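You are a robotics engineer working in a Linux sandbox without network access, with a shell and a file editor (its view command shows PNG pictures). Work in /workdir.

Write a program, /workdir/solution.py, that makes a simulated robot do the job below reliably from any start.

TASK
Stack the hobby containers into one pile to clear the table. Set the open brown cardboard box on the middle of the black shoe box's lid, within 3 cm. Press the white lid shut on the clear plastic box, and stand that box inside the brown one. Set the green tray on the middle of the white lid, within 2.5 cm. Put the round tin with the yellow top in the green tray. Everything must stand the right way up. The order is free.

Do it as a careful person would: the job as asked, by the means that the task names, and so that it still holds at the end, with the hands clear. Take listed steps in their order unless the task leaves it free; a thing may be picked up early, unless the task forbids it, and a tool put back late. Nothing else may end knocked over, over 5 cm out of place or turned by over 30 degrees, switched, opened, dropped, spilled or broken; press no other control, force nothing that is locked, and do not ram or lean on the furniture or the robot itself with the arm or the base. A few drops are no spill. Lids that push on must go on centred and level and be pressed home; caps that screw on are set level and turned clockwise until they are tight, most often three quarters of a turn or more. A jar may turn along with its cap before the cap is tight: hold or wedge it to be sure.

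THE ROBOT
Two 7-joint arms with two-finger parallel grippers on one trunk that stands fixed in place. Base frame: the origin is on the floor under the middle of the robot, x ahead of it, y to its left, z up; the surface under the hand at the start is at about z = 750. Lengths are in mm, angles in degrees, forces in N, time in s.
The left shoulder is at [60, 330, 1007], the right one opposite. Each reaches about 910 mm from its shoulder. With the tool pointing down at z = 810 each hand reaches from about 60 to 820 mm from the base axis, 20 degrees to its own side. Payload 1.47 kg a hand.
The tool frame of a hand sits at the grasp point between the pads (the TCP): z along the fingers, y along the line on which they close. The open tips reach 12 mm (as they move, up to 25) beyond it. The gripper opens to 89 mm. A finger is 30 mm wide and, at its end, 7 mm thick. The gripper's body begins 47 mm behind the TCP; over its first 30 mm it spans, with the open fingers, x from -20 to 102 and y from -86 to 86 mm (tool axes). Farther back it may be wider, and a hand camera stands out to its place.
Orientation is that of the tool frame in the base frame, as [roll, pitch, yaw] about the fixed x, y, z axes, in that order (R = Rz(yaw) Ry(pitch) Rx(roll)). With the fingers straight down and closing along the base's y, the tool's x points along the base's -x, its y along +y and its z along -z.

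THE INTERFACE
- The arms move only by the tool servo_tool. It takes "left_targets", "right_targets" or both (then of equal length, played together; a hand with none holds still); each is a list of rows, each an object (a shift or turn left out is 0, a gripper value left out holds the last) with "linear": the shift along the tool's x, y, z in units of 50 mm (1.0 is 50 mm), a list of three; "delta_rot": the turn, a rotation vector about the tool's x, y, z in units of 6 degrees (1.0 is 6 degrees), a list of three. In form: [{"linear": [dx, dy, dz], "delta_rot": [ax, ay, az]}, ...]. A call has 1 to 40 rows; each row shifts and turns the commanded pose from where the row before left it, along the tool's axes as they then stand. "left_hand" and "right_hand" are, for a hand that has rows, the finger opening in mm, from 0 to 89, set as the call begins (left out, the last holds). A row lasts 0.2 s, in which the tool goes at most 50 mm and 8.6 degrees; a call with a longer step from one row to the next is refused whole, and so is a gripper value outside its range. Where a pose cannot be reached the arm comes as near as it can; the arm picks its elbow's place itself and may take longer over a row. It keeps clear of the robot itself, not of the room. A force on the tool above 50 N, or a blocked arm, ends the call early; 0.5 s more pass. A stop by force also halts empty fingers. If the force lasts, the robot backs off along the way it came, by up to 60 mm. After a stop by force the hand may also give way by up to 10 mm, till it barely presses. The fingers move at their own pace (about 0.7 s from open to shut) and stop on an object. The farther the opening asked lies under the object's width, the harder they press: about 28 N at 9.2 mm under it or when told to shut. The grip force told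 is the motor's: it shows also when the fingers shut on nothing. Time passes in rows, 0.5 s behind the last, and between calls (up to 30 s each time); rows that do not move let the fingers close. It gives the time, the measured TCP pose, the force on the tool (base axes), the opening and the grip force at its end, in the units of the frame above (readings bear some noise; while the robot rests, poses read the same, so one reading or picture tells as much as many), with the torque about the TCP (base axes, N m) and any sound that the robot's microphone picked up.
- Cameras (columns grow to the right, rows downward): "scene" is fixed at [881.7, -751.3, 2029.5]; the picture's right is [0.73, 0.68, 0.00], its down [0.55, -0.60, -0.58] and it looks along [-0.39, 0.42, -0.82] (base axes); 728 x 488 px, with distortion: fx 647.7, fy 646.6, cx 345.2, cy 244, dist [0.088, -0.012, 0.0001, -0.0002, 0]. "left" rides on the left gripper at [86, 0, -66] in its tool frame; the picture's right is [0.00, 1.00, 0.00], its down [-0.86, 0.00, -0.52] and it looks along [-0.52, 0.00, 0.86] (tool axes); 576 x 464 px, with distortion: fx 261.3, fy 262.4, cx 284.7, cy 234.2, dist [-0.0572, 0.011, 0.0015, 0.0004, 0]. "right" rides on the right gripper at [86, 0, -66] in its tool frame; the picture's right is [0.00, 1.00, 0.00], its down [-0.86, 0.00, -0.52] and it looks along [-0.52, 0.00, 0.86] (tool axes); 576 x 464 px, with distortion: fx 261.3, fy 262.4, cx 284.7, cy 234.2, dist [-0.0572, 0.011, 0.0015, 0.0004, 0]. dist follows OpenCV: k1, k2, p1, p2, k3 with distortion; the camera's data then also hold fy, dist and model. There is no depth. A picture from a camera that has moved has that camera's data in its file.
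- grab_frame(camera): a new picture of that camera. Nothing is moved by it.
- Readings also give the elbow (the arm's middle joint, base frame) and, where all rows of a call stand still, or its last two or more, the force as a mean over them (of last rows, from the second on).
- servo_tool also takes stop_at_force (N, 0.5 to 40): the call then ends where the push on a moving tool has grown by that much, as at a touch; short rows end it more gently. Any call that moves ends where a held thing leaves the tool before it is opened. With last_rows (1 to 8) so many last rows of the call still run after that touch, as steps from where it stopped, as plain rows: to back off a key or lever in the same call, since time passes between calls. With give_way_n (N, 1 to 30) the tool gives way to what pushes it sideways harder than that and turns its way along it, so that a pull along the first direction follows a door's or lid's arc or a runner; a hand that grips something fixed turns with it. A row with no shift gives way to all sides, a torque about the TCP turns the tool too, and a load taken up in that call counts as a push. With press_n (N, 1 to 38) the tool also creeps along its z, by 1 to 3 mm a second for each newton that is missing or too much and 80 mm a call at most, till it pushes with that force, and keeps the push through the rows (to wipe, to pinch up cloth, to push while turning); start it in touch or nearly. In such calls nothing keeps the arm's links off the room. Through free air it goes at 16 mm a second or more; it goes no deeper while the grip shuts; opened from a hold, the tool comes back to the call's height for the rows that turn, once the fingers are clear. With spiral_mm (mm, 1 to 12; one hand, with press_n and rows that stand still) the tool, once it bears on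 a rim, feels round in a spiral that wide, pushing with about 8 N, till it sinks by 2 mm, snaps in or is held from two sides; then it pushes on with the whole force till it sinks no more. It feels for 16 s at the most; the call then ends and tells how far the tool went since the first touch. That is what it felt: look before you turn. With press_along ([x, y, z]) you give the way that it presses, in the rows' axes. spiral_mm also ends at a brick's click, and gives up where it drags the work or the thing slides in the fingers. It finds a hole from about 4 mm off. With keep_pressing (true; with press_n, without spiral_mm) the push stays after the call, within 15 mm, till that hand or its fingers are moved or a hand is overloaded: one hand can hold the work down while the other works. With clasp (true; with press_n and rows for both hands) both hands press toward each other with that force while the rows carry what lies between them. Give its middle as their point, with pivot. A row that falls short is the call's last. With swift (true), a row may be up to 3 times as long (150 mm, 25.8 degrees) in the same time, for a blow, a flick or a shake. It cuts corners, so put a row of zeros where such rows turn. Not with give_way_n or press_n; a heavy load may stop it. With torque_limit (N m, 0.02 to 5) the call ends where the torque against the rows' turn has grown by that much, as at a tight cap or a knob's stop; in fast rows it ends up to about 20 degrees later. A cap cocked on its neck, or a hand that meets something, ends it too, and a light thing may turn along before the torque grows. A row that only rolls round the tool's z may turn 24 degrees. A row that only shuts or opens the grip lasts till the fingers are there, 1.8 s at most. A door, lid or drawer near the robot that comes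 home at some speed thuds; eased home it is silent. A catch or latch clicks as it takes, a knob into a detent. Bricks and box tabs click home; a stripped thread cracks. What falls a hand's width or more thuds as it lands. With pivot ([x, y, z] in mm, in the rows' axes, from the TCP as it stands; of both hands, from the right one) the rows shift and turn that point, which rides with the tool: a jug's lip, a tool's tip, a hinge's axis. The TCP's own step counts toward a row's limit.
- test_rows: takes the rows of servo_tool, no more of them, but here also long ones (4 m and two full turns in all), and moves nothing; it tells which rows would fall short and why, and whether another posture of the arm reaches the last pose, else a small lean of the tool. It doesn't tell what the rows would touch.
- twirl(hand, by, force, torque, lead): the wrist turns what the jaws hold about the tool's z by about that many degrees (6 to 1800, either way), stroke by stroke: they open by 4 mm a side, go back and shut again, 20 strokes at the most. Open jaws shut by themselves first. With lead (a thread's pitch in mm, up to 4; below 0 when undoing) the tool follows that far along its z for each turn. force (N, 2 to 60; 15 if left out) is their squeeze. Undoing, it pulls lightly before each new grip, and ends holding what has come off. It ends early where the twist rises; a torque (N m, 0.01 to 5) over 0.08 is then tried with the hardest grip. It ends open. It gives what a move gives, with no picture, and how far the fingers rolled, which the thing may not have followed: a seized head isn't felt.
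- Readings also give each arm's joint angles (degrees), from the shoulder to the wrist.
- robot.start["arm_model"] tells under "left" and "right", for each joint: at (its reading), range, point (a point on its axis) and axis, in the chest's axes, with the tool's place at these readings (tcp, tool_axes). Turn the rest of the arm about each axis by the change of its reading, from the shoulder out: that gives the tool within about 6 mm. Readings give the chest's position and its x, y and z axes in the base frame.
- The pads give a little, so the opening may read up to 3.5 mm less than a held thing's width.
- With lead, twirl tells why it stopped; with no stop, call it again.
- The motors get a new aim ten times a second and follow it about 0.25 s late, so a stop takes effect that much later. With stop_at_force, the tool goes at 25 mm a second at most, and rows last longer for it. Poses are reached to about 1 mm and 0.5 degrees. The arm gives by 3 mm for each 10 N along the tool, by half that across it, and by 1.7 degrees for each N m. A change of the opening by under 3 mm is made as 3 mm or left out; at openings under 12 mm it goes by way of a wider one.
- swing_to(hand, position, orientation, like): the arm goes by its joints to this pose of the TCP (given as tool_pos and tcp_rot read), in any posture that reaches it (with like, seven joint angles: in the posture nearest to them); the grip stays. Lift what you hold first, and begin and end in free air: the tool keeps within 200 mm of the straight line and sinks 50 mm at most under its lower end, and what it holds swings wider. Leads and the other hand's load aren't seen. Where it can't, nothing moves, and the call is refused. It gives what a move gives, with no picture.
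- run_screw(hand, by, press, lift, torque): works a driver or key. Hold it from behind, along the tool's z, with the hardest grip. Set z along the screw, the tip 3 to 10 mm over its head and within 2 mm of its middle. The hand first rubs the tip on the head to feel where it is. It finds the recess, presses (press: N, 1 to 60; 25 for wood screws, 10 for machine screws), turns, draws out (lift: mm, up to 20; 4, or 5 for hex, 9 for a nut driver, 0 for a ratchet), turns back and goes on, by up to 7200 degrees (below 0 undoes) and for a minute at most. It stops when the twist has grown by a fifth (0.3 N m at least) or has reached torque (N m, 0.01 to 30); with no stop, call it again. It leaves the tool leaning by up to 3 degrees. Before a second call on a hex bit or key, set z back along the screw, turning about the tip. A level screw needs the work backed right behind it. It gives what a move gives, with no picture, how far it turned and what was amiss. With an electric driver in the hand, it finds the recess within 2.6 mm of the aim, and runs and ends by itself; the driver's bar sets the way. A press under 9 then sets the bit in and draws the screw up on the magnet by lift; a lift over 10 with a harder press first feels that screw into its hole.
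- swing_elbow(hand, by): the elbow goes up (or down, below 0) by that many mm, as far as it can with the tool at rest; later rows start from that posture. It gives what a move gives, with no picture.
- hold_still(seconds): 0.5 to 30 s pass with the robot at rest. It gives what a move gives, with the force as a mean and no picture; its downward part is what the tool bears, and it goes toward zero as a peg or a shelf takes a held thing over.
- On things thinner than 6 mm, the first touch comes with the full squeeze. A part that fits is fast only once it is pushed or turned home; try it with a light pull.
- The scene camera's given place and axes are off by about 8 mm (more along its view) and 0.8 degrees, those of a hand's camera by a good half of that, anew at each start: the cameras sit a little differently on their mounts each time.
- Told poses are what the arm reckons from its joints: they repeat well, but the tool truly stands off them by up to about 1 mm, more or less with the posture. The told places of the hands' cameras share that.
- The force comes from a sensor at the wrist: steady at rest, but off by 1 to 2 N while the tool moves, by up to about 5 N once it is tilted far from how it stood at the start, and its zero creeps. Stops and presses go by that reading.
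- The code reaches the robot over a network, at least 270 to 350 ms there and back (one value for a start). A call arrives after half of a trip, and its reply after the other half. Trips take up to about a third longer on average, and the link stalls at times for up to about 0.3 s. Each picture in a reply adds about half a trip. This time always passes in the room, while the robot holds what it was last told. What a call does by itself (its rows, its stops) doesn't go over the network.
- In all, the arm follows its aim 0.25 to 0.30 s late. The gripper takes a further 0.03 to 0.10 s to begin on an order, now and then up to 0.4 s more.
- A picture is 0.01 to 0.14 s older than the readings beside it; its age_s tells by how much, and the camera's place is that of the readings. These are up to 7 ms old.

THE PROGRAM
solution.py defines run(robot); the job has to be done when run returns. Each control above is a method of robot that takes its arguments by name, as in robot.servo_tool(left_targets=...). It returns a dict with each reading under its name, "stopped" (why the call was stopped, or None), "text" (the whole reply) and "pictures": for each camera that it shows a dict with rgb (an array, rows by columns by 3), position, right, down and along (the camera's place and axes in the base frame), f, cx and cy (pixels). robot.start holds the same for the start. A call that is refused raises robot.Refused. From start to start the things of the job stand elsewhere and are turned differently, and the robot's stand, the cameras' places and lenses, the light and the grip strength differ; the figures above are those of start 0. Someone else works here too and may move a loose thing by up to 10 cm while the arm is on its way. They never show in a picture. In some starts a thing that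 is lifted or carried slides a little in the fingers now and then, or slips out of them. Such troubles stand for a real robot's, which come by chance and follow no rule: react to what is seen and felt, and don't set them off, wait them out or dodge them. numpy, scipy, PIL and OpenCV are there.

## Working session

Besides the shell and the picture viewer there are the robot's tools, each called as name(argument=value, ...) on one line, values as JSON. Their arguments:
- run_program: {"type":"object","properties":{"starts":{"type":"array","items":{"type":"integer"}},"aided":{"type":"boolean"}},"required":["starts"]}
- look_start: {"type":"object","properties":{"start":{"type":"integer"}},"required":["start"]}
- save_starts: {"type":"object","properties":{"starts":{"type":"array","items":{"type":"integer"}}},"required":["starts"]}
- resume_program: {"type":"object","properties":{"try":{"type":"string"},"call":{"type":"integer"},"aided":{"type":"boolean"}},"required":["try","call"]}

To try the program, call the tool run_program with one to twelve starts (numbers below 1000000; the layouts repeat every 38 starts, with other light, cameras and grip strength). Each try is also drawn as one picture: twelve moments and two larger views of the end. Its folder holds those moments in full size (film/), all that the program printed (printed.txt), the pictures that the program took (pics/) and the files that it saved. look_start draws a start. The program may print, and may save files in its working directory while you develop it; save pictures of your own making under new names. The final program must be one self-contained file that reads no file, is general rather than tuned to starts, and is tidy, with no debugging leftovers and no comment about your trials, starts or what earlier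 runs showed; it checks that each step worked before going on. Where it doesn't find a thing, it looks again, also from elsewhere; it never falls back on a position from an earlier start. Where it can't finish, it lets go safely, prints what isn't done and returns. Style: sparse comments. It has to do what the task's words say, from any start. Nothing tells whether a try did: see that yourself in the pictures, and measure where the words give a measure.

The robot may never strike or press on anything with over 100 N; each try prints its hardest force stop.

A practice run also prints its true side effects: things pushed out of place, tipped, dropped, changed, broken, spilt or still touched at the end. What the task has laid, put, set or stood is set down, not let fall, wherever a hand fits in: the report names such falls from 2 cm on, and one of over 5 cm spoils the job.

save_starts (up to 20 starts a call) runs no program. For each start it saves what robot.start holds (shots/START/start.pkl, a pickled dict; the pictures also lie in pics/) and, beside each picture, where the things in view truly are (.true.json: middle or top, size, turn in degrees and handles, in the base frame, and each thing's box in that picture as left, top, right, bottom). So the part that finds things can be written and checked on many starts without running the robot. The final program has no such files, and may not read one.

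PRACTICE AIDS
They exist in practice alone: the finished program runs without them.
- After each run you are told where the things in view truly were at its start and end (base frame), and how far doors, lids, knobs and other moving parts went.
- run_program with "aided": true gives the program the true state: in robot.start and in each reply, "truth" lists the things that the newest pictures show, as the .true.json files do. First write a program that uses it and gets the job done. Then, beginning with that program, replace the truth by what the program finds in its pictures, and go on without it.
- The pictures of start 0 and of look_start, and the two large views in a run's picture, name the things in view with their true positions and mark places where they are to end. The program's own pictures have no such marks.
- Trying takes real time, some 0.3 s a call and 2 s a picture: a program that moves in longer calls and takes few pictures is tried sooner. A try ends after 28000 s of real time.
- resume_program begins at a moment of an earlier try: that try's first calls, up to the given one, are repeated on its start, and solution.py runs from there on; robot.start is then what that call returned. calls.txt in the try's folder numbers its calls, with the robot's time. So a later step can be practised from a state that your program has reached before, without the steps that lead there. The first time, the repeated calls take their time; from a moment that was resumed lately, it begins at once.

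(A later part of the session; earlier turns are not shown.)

View /workdir/dev/m1.png

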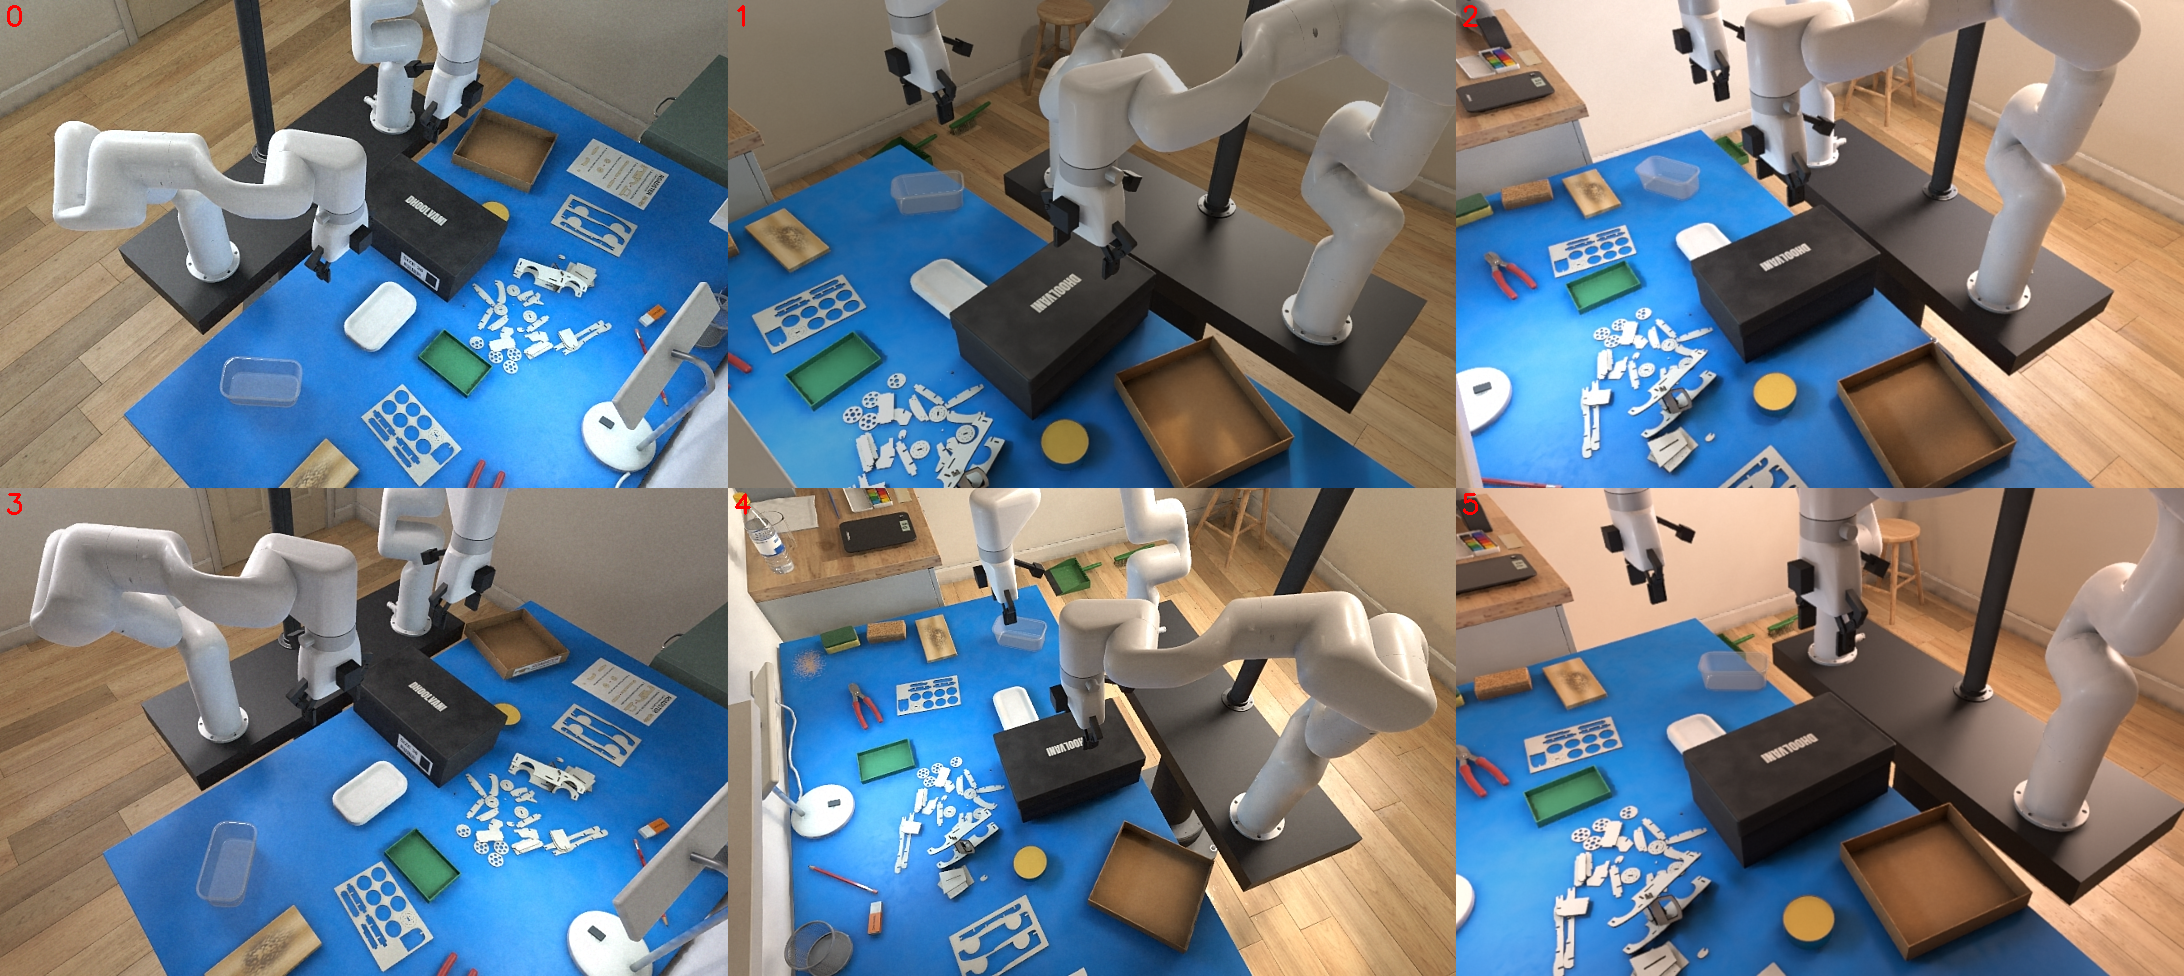

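View /workdir/dev/m2.png

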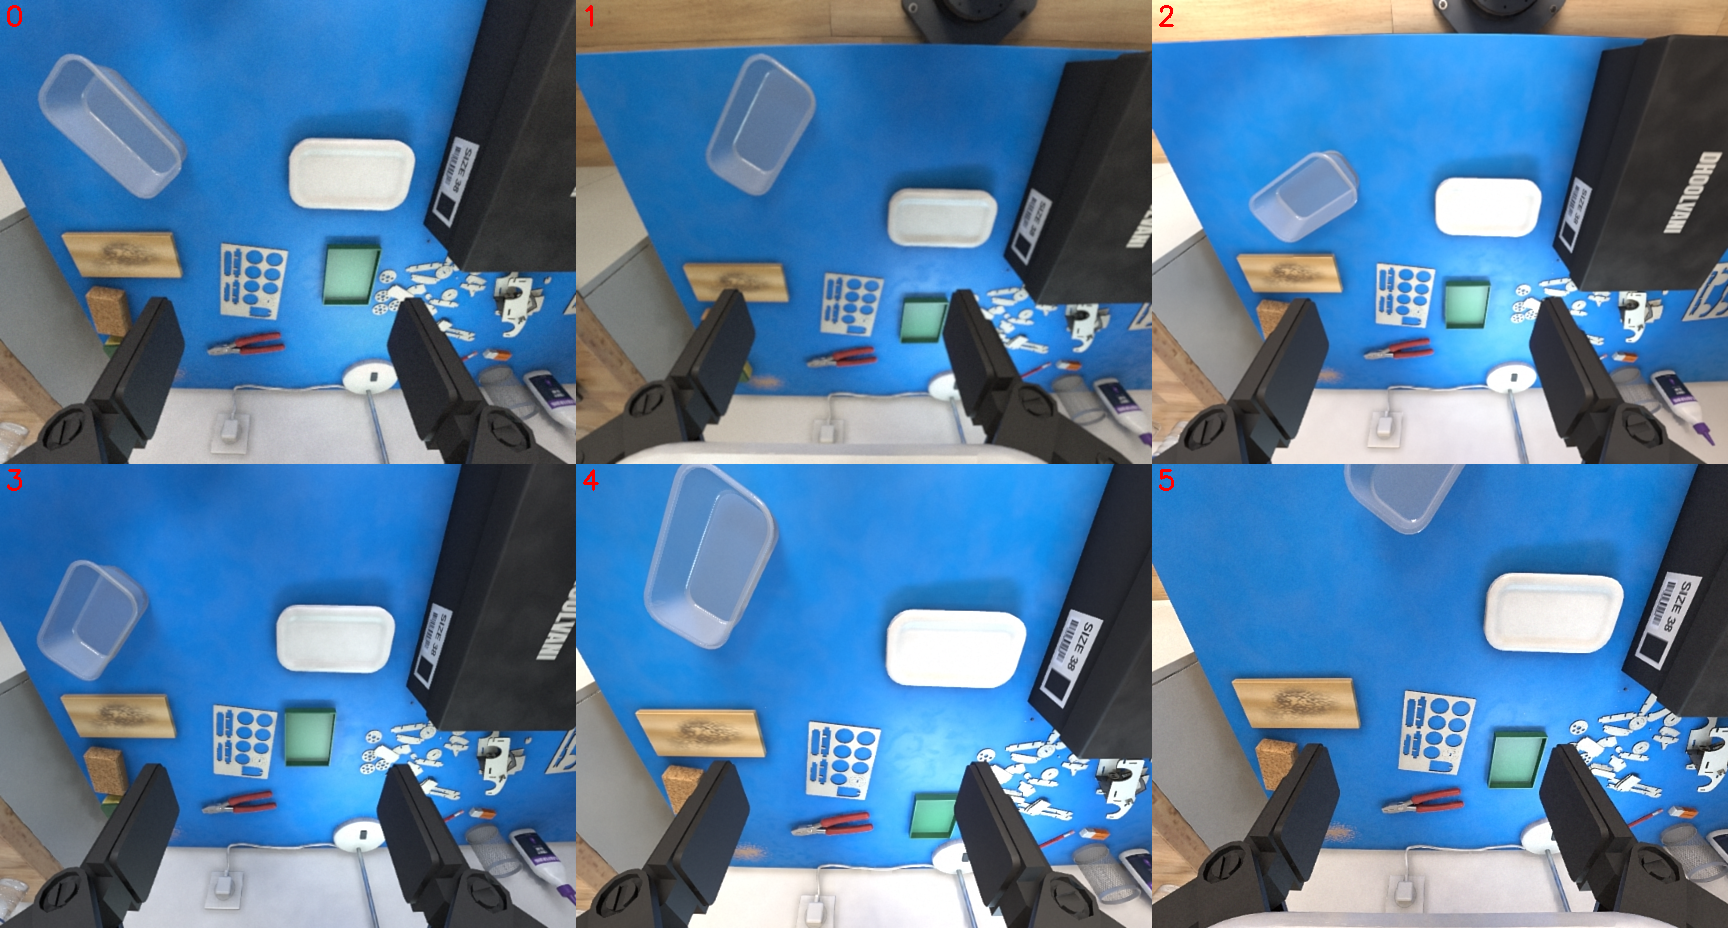

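View /workdir/dev/m3.png

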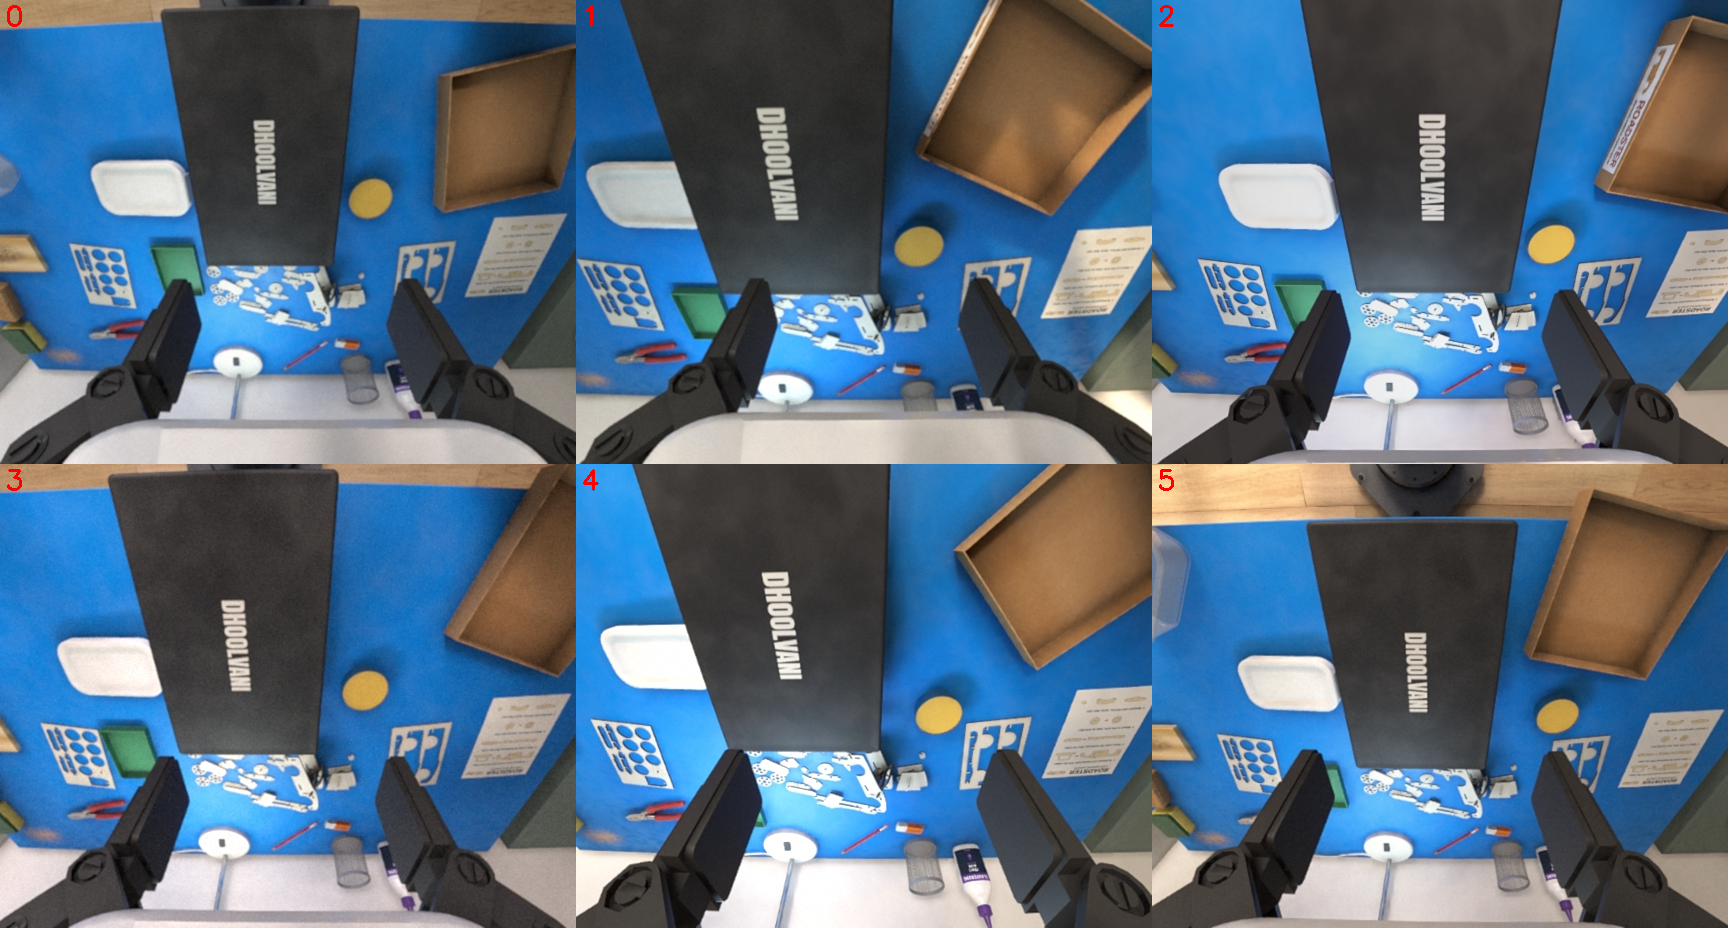

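```bash
cd /workdir && cat > dev/base.py <<'E'
import numpy as np, cv2, pickle, time
from scipy.spatial.transform import Rotation as Rot

def pose_of(r, hand):
    return np.array(r[hand+'_tool_pos'],float), Rot.from_euler('xyz', r[hand+'_tcp_rot'], degrees=True).as_matrix()
DOWN=np.diag([-1.,1,-1])
def Rz(a): return Rot.from_euler('z',a,degrees=True).as_matrix()
def Ry(a): return Rot.from_euler('y',a,degrees=True).as_matrix()
def Rx(a): return Rot.from_euler('x',a,degrees=True).as_matrix()
def rows_to(p0,R0,p1,R1,step=40,turn=7.5):
    rv=Rot.from_matrix(R0.T@R1).as_rotvec()
    n=max(1,int(np.ceil(np.linalg.norm(p1-p0)/step)),int(np.ceil(np.degrees(np.linalg.norm(rv))/turn)))
    rows=[];R=R0
    for i in range(n):
        rows.append({'linear':(R.T@(p1-p0)/n/50).tolist(),'delta_rot':(np.degrees(rv)/n/6).tolist()})
        R=R@Rot.from_rotvec(rv/n).as_matrix()
    return rows
class B:
    def __init__(s,robot): s.robot=robot; s.r=robot.start; s.n=0
    def go(s,hand,p,R=None,w=None,step=40,turn=7.5,hold=0,**k):
        p0,R0=pose_of(s.r,hand)
        if R is None: R=R0
        rows=rows_to(p0,R0,np.array(p,float),R,step,turn)+[{'linear':[0,0,0]}]*hold
        if w is not None: k[hand+'_hand']=w
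        for i in range(0,len(rows),40):
            t=time.time()
            s.r=s.robot.servo_tool(**{hand+'_targets':rows[i:i+40]},**k)
            r=s.r
            print('go',hand,np.round(p,1),'->',r[hand+'_tool_pos'],r[hand+'_tcp_rot'],'F',r[hand+'_wrist_force'],'M',r[hand+'_moment'],'w',r[hand+'_gripper_width'],r[hand+'_grip_force'],'stop',r['stopped'],list(r['pictures']),'t',r['time_s'],round(time.time()-t,2))
            if r['stopped']: break
        return s.r
    def shot(s,cam,name=None):
        r=s.robot.grab_frame(camera=cam)
        pickle.dump(r,open('shot_%02d_%s.pkl'%(s.n,name or cam),'wb')); s.n+=1
        return r
    def truth(s,name):
        for t in s.r.get('truth',[]):
            if t['name']==name and 'centre' in t: return t
E
cat > dev/e1.py <<'E'
def run(robot):
    b=B(robot)
    print(robot.start.keys())
    print(robot.start.get('truth'))
    r=b.go('right',[460,-180,900],DOWN)
    print(r['text']); print(r.keys())
    r=b.shot('right'); print(r['text']); print(r.keys())
    b.go('right',[460,-190,830],DOWN); b.shot('right')
    # look from the right side
    b.go('right',[460,-330,850],DOWN@Rz(0)); 
    R=Rz(90)@DOWN
    b.go('right',[460,-300,830],R); b.shot('right')
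    b.go('right',[460,-300,800],R@Ry(-30)); b.shot('right')
    b.go('right',[460,-300,900],R)
    b.go('right',[340,-180,850],DOWN)
    b.go('right',[340,-180,800],DOWN@Ry(-30)); b.shot('right')
    b.go('right',[340,-200,900],DOWN)
    b.go('right',[393,-473,900],DOWN); b.shot('right')
    b.go('right',[393,-473,860],Rz(39)@DOWN); b.shot('right')
    b.go('right',[640,-155,860],DOWN); b.shot('right')
    b.go('left',[478,240,950],DOWN); b.go('left',[478,240,860],DOWN); b.shot('left')
    b.go('left',[369,424,900],DOWN); b.shot('left')
    b.shot('scene')
E
cat dev/base.py dev/e1.py > solution.py
```

```text
(no output)
```

run_program(starts=[0], aided=true)

```text
start 0: the program ran to its end; ended at 37 s after 26 calls; force stops 0; side effects: none; picture: runs/003_start0/film.png
truly, at the start (base frame, mm): kit box middle [369.0, 424.0, 768.0], turned 103.0 degrees; box lid middle [390.0, 50.0, 852.0], turned 0.0 degrees; lidded parts box middle [393.0, -473.0, 780.0], turned -141.0 degrees; kit box top [369.0, 424.0, 751.0], turned 103.0 degrees; parts tray middle [649.0, -155.0, 758.0], turned 0.0 degrees; lid middle [460.0, -180.0, 763.0], turned -90.0 degrees; tin of beeswax middle [478.0, 223.0, 762.0], turned -74.0 degrees; parts tray top [649.0, -155.0, 751.0], turned 0.0 degrees; shoe box middle [390.0, 50.0, 808.0], turned 0.0 degrees; plywood sheet middle [675.0, -335.0, 751.0], turned -8.0 degrees; hub disc middle [716.0, -305.0, 751.0], turned -8.0 degrees; front bumper middle [593.0, 27.0, 751.0], turned -12.0 degrees; spoked wheel middle [654.0, -82.0, 751.0], turned 6.0 degrees; side panel middle [685.0, 140.0, 807.0], turned 18.0 degrees; rear bumper middle [617.0, 60.0, 751.0], turned -49.0 degrees; hub disc middle [636.0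, 83.0, 751.0], turned -25.0 degrees
truly, at the end (base frame, mm): kit box middle [369.0, 424.0, 768.0], turned 103.0 degrees; box lid middle [390.0, 50.0, 852.0], turned 0.0 degrees; lidded parts box middle [393.0, -473.0, 780.0], turned -141.0 degrees; kit box top [369.0, 424.0, 751.0], turned 103.0 degrees; parts tray middle [649.0, -155.0, 758.0], turned 0.0 degrees; lid middle [460.0, -180.0, 763.0], turned -90.0 degrees; tin of beeswax middle [478.0, 223.0, 762.0], turned -74.0 degrees; parts tray top [649.0, -155.0, 751.0], turned 0.0 degrees; knock-out middle [644.0, -83.0, 751.0], turned 6.0 degrees; spoked wheel middle [654.0, -82.0, 751.0], turned 6.0 degrees; knock-out middle [648.0, -74.0, 751.0], turned 6.0 degrees; spoked wheel middle [703.0, -82.0, 751.0], turned 10.0 degrees; floor plate middle [697.0, -49.0, 754.0], turned -123.0 degrees; spoked wheel middle [739.0, -80.0, 751.0], turned -44.0 degrees; axle bar middle [633.0, -20.0, 751.0], turned -80.0 degrees; spoked wheel middle [729.0, -50.0, 751.0], turned -6.0 degrees
t_wrist_force', 'left_moment', 'left_gripper_width', 'left_grip_force', 'left_joint angles', 'left_elbow', 'right_tool_pos', 'right_tcp_rot', 'right_wrist_force', 'right_moment', 'right_gripper_width', 'right_grip_force', 'right_joint angles', 'right_elbow', "right joints allow a turn about the tool's z of", 'chest position', 'chest axes', 'truth', 'pictures'])
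taken
dict_keys(['stopped', 'text', 'taken', 'truth', 'pictures'])
go right [ 460 -190  830] -> [460.1, -188.3, 829.5] [179.8, 0.0, -179.9] F [-0.1, 0.0, 0.0] M [0.0, -0.01, 0.01] w 88.8 0.0 stop None [] t 3.5 1.26
go right [ 460 -330  850] -> [460.4, -330.4, 850.7] [179.8, 0.2, -179.8] F [0.3, 0.2, 0.4] M [-0.03, 0.04, 0.01] w 88.8 0.2 stop None [] t 5.7 1.59
go right [ 460 -300  830] -> [460.0, -313.5, 837.5] [-179.8, 0.0, -128.0] F [0.3, -0.1, 0.3] M [0.02, 0.03, 0.0] w 88.8 0.1 stop None [] t 8.2 2.51
go right [ 460 -300  800] -> [459.9, -313.5, 837.8] [-179.7, -0.2, -128.1] F [0.0, -0.1, 0.1] M [0.01, 0.0, 0.0] w 88.8 0.0 stop None [] t 9.7 1.07
go right [ 460 -300  900] -> [459.3, -312.6, 839.0] [-179.7, -0.1, -128.1] F [0.1, 0.0, 0.0] M [0.0, 0.0, -0.01] w 88.8 0.1 stop None [] t 11.2 1.07
go right [ 340 -180  850] -> [339.3, -180.5, 850.4] [-179.8, 0.0, -179.7] F [0.0, 0.2, 0.1] M [-0.03, 0.0, 0.0] w 88.8 0.1 stop None [] t 13.5 2.39
go right [ 340 -180  800] -> [340.6, -179.3, 800.5] [179.5, 29.6, 179.6] F [-0.7, 0.3, 0.0] M [-0.03, -0.1, 0.0] w 88.8 0.1 stop None [] t 15.3 1.68
go right [ 340 -200  900] -> [340.0, -200.5, 899.9] [179.9, 0.2, -180.0] F [-0.1, 0.3, 0.5] M [-0.05, -0.04, -0.01] w 88.8 0.0 stop None [] t 17.5 1.84
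go right [ 393 -473  900] -> [392.9, -471.7, 900.3] [180.0, 0.1, -180.0] F [0.3, -0.2, -0.1] M [0.04, 0.04, 0.01] w 88.8 0.1 stop None [] t 20.5 3.08
go right [ 393 -473  860] -> [392.2, -471.7, 868.7] [-179.8, -0.4, -148.7] F [-0.1, 0.0, 0.1] M [0.0, -0.02, 0.0] w 88.8 0.0 stop None [] t 23.8 2.63
go right [ 640 -155  860] -> [641.3, -155.2, 860.3] [-179.9, -0.3, 179.9] F [0.0, 0.0, 0.1] M [0.0, 0.0, 0.0] w 88.8 0.1 stop None [] t 27.7 3.15
go left [478 240 950] -> [477.7, 240.5, 950.3] [-180.0, -0.1, 179.9] F [-0.2, 0.1, 0.1] M [0.0, -0.03, -0.01] w 88.8 0.1 stop None [] t 30.7 2.21
go left [478 240 860] -> [478.8, 239.4, 859.7] [179.9, -0.1, 179.9] F [0.0, 0.1, 0.1] M [-0.01, 0.0, -0.01] w 88.8 0.0 stop None [] t 32.1 1.54
go left [369 424 900] -> [368.3, 423.3, 899.5] [-179.9, 0.3, -179.7] F [0.0, 0.0, 0.0] M [0.0, 0.0, -0.01] w 88.8 0.0 stop None [] t 35.4 2.72
```

```bash
cd /workdir && ls runs/003_start0 runs/003_start0/pics | head -70; head -c 5000 runs/003_start0/printed.txt | tail -c 2600; cat runs/003_start0/calls.txt | cut -c1-200 | head -8
cat > dev/mp.py <<'E'
import sys,cv2,numpy as np
out=sys.argv[1]; n=int(sys.argv[2]); sc=float(sys.argv[3])
ims=[]
for f in sys.argv[4:]:
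    im=cv2.imread(f); im=cv2.resize(im,None,fx=sc,fy=sc,interpolation=cv2.INTER_CUBIC if sc>1 else cv2.INTER_AREA)
    cv2.putText(im,f.split('/')[-1],(5,18),0,0.55,(0,0,255),2)
    ims.append(im)
H=max(i.shape[0] for i in ims);W=max(i.shape[1] for i in ims)
ims=[np.pad(i,((0,H-i.shape[0]),(0,W-i.shape[1]),(0,0))) for i in ims]
while len(ims)%n: ims.append(ims[0]*0)
cv2.imwrite(out,np.vstack([np.hstack(ims[i:i+n]) for i in range(0,len(ims),n)]))
E
python3 dev/mp.py dev/m.png 3 1 $(ls runs/003_start0/pics/*.png | grep -v 000_ | grep -v scene)
```

```text
runs/003_start0:
calls.txt
film
film.png
pics
printed.txt
shot_00_right.pkl
shot_01_right.pkl
shot_02_right.pkl
shot_03_right.pkl
shot_04_right.pkl
shot_05_right.pkl
shot_06_right.pkl
shot_07_right.pkl
shot_08_left.pkl
shot_09_left.pkl
shot_10_scene.pkl
solution.py

runs/003_start0/pics:
000_left.json
000_left.png
000_right.json
000_right.png
000_scene.json
000_scene.png
002_right.json
002_right.png
004_right.json
004_right.png
008_right.json
008_right.png
010_right.json
010_right.png
015_right.json
015_right.png
019_right.json
019_right.png
022_right.json
022_right.png
024_right.json
024_right.png
028_left.json
028_left.png
030_left.json
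030_left.png
032_scene.json
032_scene.png
}, {'name': 'hub disc', 'centre': [636.0, 83.0, 751.0], 'size': [30.0, 30.0, 3.0], 'yaw': -25.0, 'tilt': 0, 'foot_top_z': [750.0, 753.0]}]
go right [ 460 -180  900] -> [460.0, -181.0, 900.2] [-179.8, -0.2, 179.9] F [0.2, 0.0, 0.3] M [0.0, 0.03, -0.01] w 88.8 0.1 stop None [] t 1.7 1.55
time_s: 1.7
left_tool_pos: [383.3, 79.3, 1119.6]
left_tcp_rot: [-180.0, 0.0, 179.9]
left_wrist_force: [-0.1, 0.2, 0.0]
left_moment: [-0.04, -0.02, 0.0]
left_gripper_width: 88.8
left_grip_force: 0.0
left_joint angles: [36.0, -12.6, 1.6, 105.2, 0.3, 87.4, -142.6]
left_elbow: [48.9, 336.0, 1304.0]
right_tool_pos: [460.0, -181.0, 900.2]
right_tcp_rot: [-179.8, -0.2, 179.9]
right_wrist_force: [0.2, 0.0, 0.3]
right_moment: [0.0, 0.03, -0.01]
right_gripper_width: 88.8
right_grip_force: 0.1
right_joint angles: [108.0, -28.7, -81.7, 130.1, -33.5, 59.4, -133.8]
right_elbow: [150.9, -440.9, 1268.0]
right joints allow a turn about the tool's z of: [330.0, -60.0]
chest position: [0.0, 0.1, 1007.1]
chest axes: [[1.0, 0.0, 0.0], [0.0, 1.0, 0.0], [0.0, 0.0, 1.0]]
dict_keys(['stopped', 'text', 'time_s', 'left_tool_pos', 'left_tcp_rot', 'left_wrist_force', 'left_moment', 'left_gripper_width', 'left_grip_force', 'left_joint angles', 'left_elbow', 'right_tool_pos', 'right_tcp_rot', 'right_wrist_force', 'right_moment', 'right_gripper_width', 'right_grip_force', 'right_joint angles', 'right_elbow', "right joints allow a turn about the tool's z of", 'chest position', 'chest axes', 'truth', 'pictures'])
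taken
dict_keys(['stopped', 'text', 'taken', 'truth', 'pictures'])
go right [ 460 -190  830] -> [460.1, -188.3, 829.5] [179.8, 0.0, -179.9] F [-0.1, 0.0, 0.0] M [0.0, -0.01, 0.01] w 88.8 0.0 stop None [] t 3.5 1.26
go right [ 460 -330  850] -> [460.4, -330.4, 850.7] [179.8, 0.2, -179.8] F [0.3, 0.2, 0.4] M [-0.03, 0.04, 0.01] w 88.8 0.2 stop None [] t 5.7 1.59
go right [ 460 -300  830] -> [460.0, -313.5, 837.5] [-179.8, 0.0, -128.0] F [0.3, -0.1, 0.3] M [0.02, 0.03, 0.0] w 88.8 0.1 stop None [] t 8.2 2.51
go right [ 460 -300  800] -> [459.9, -313.5, 837.8] [-179.7, -0.2, -128.1] F [0.0, -0.1, 0.1] M [0.01, 0.0, 0.0] w 88.8 0.0 stop None [] t 9.7 1.07
go right [ 460 -300  900] -> [459.3, -312.6, 839.0] [-179.7, -0.1, -128.1] F [0.1, 0.0, 0.0] M [0.0, 0.0, -0.01] w 88.8 0.1 stop None [] t 11.2 1.07
go right [ 340 -180  850] -> [339.3, -180.5, 850.4] [-179.8, 0.0, -179.7] F [0.0, 0.2, 0.1] M [-0.03, 0.0, 0.0] w 88.8 0.1 stop None [] t 13.5 2.39
go right [ 340 -180  800] -> [340.6, -179.3, 800.5] [179.5, 29.6, 179.6] F [-0.7, 0.3, 0.0] M [-0.03, -0.1, 0.0] w 88.8 0.1 stop None [] t 15.3 1.68
go right 1 1.7 s servo_tool
2 2.1 s grab_frame
3 3.5 s servo_tool
4 3.9 s grab_frame
5 5.7 s servo_tool
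6 8.2 s servo_tool
7 8.5 s grab_frame
8 9.7 s servo_tool
```

View /workdir/dev/m.png

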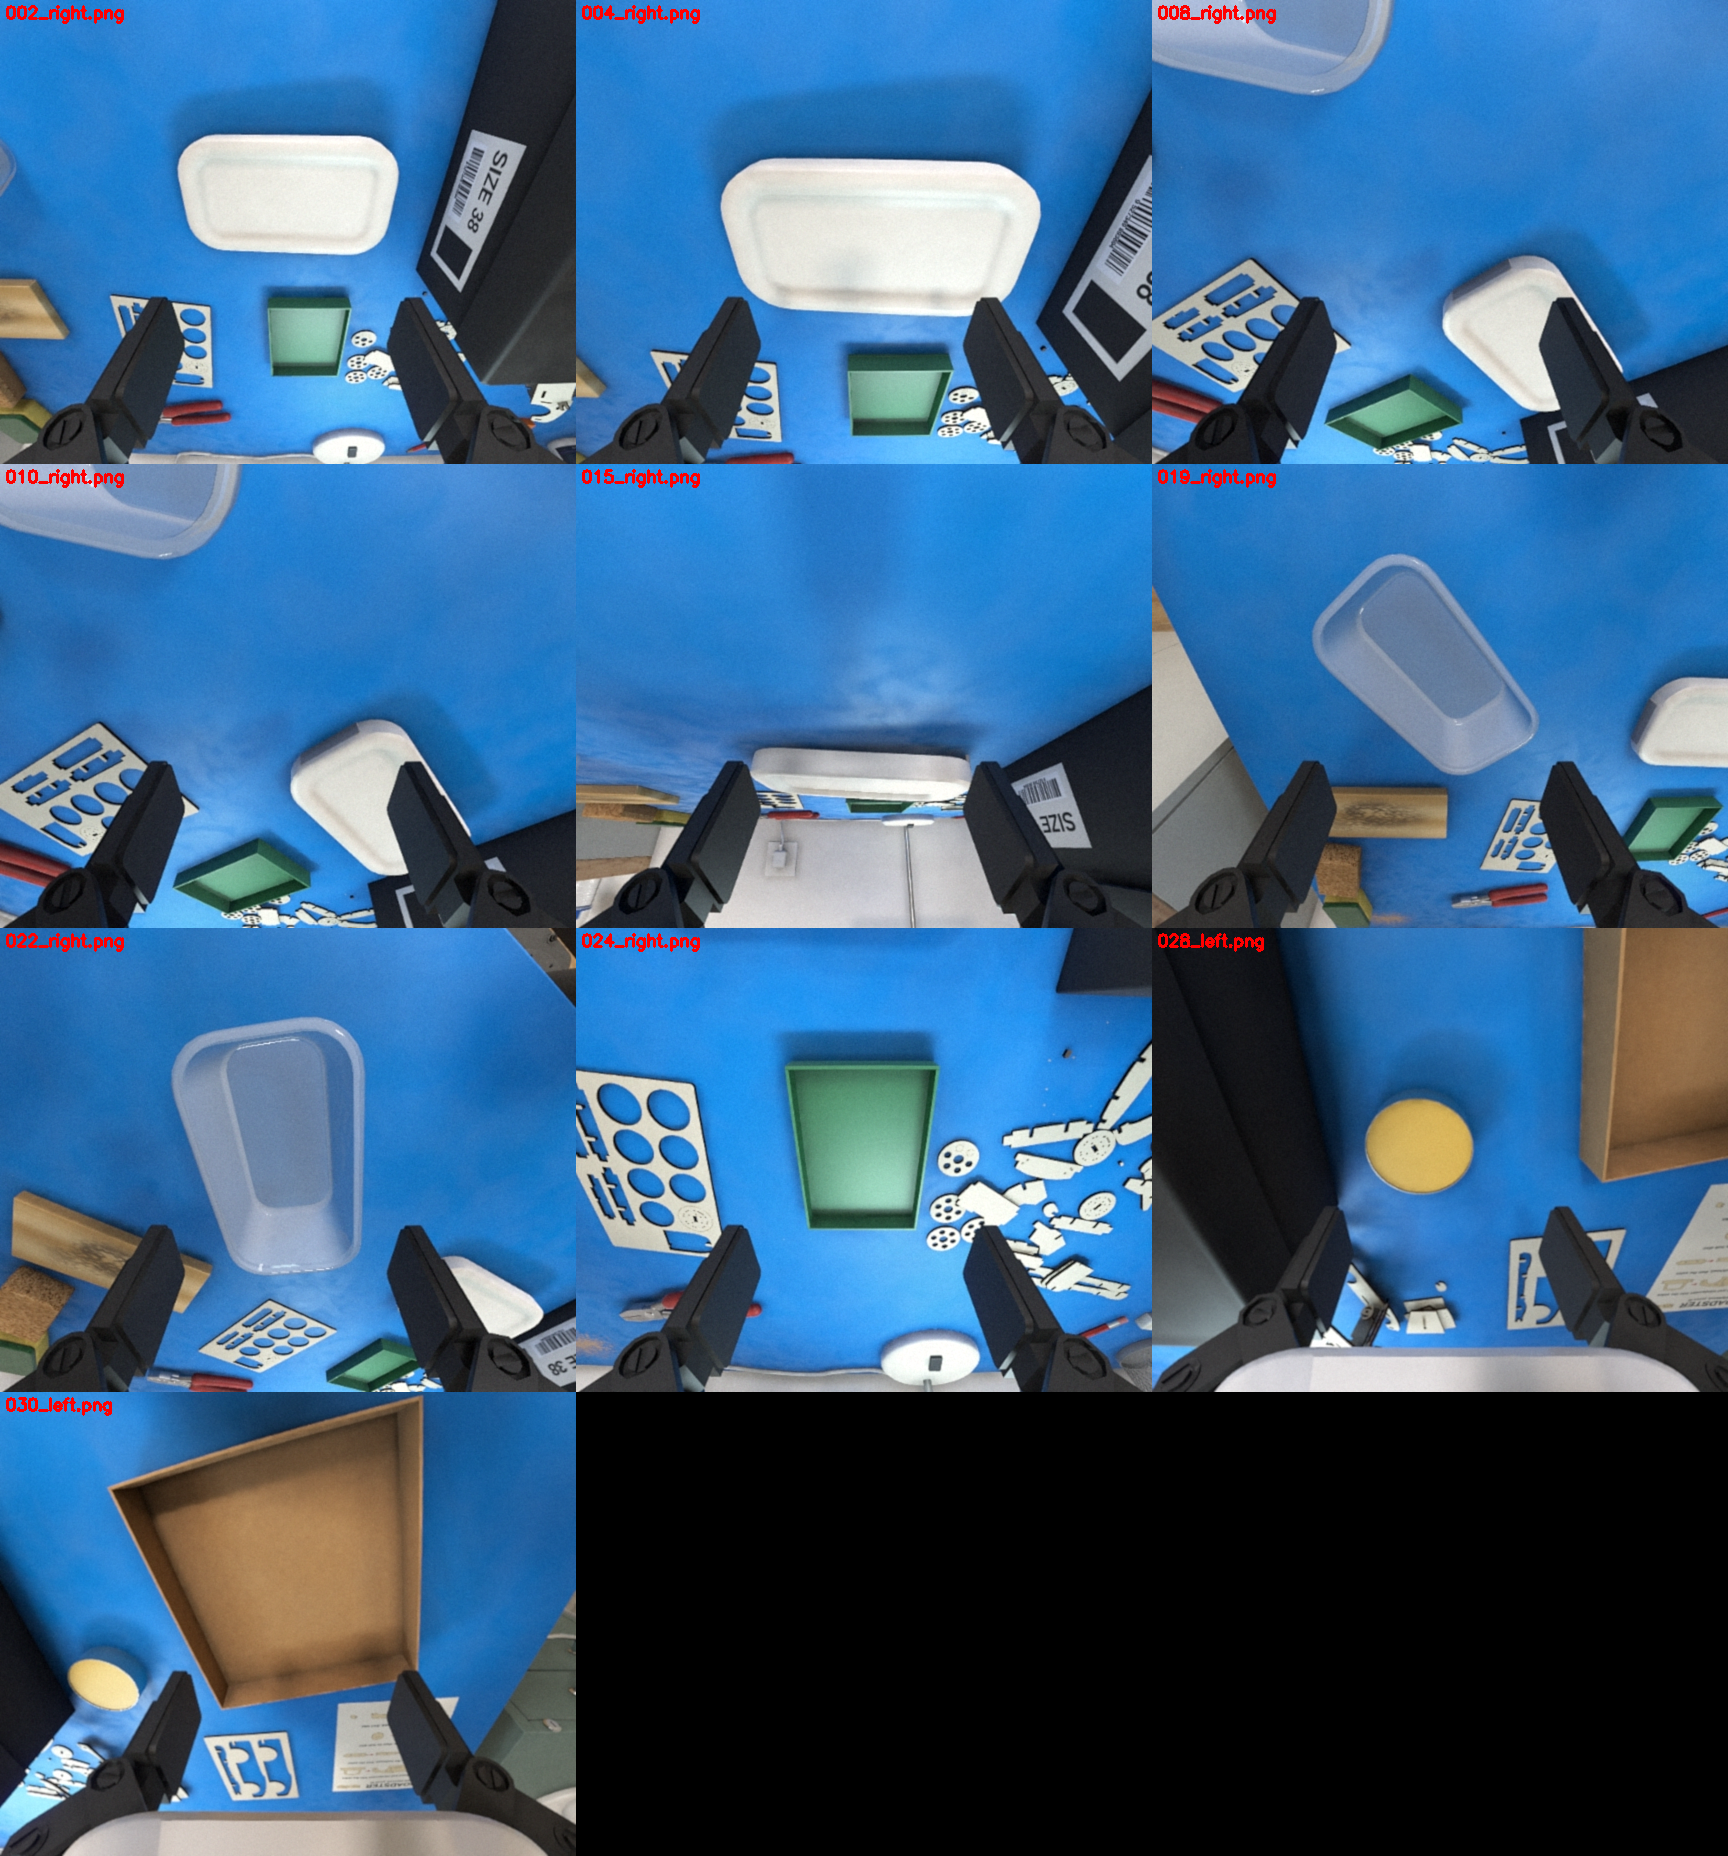

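```bash
cd /workdir && python3 -c "
import cv2,numpy as np
P='runs/003_start0/pics/'
a=cv2.imread(P+'015_right.png')[260:360,160:410]; a=cv2.resize(a,None,fx=5,fy=5,interpolation=cv2.INTER_CUBIC)
b=cv2.imread(P+'004_right.png')[140:330,130:480]; b=cv2.resize(b,None,fx=3.57,fy=3.57,interpolation=cv2.INTER_CUBIC)
c=cv2.imread(P+'010_right.png')[245:365,270:480]; c=cv2.resize(c,None,fx=5,fy=5,interpolation=cv2.INTER_CUBIC)
b=np.clip((b.astype(float)-170)*3.2,0,255).astype(np.uint8)
W=1250
cv2.imwrite('dev/m.png',np.vstack([np.pad(i[:,:W],((0,0),(0,W-min(W,i.shape[1])),(0,0))) for i in (a,b,c)]))
"
```

```text
(no output)
```

View /workdir/dev/m.png

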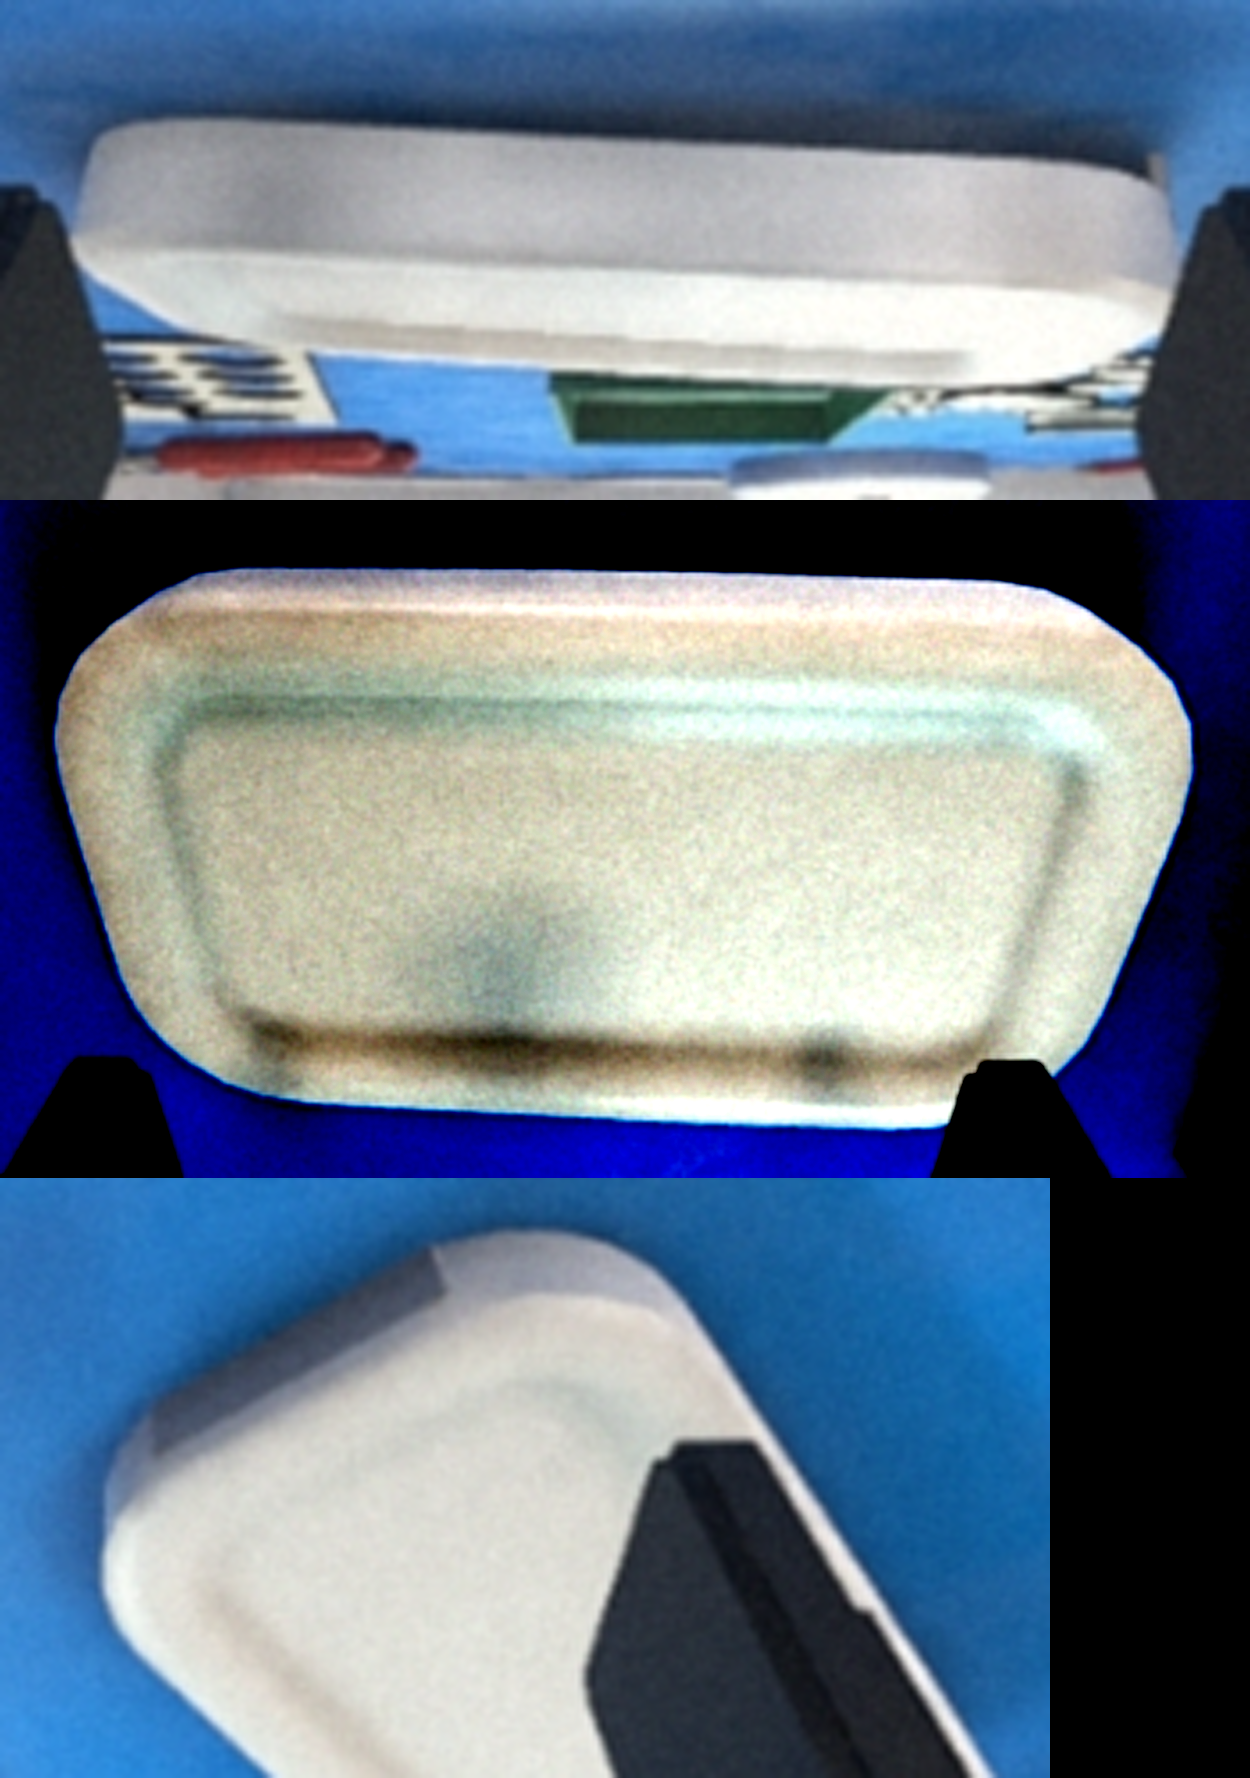

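```bash
cd /workdir && cat > dev/e2.py <<'E'
def touch(b,hand,x,y,z0,z1,R=DOWN,f=2,w=None):
    b.go(hand,[x,y,z0],R,w=w,hold=(4 if w is not None else 0))
    r=b.go(hand,[x,y,z1],R,step=2,stop_at_force=f)
    print('TOUCH',x,y,'w',r[hand+'_gripper_width'],'z',r[hand+'_tool_pos'][2],'F',r[hand+'_wrist_force'],r['stopped'])
    b.go(hand,[x,y,z0],R)
def run(robot):
    b=B(robot)
    b.go('right',[300,-250,850],DOWN)
    for w in (89,60,40,25,15,0):
        touch(b,'right',300,-250,790,750,w=w)
    b.go('right',[300,-250,830])
    for (x,y) in ((460,-180),(460,-220),(460,-140),(402,-180),(460,-255)):
        b.go('right',[x,y,830],DOWN)
        touch(b,'right',x,y,810,770)
        b.go('right',[x,y,830],DOWN)
    b.go('right',[380,-150,830],DOWN,w=89)
    b.go('right',[380,-170,790],DOWN@Ry(-35)); b.shot('right')
    b.go('right',[380,-250,790],DOWN@Ry(-35)); b.shot('right')
    b.go('right',[380,-270,880],DOWN)
    R=Rz(-90)@DOWN
    b.go('right',[400,-270,900],R)
    b.go('right',[460,-270,950],Rz(-180)@DOWN)
    b.go('right',[460,-300,900],Rz(-270)@DOWN)
    b.go('right',[460,-290,800],Rz(-270)@DOWN@Ry(-25)); b.shot('right')
    b.go('right',[460,-250,830],Rz(-270)@DOWN); b.shot('right')
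E
cat dev/base.py dev/e2.py > solution.py
```

```text
(no output)
```

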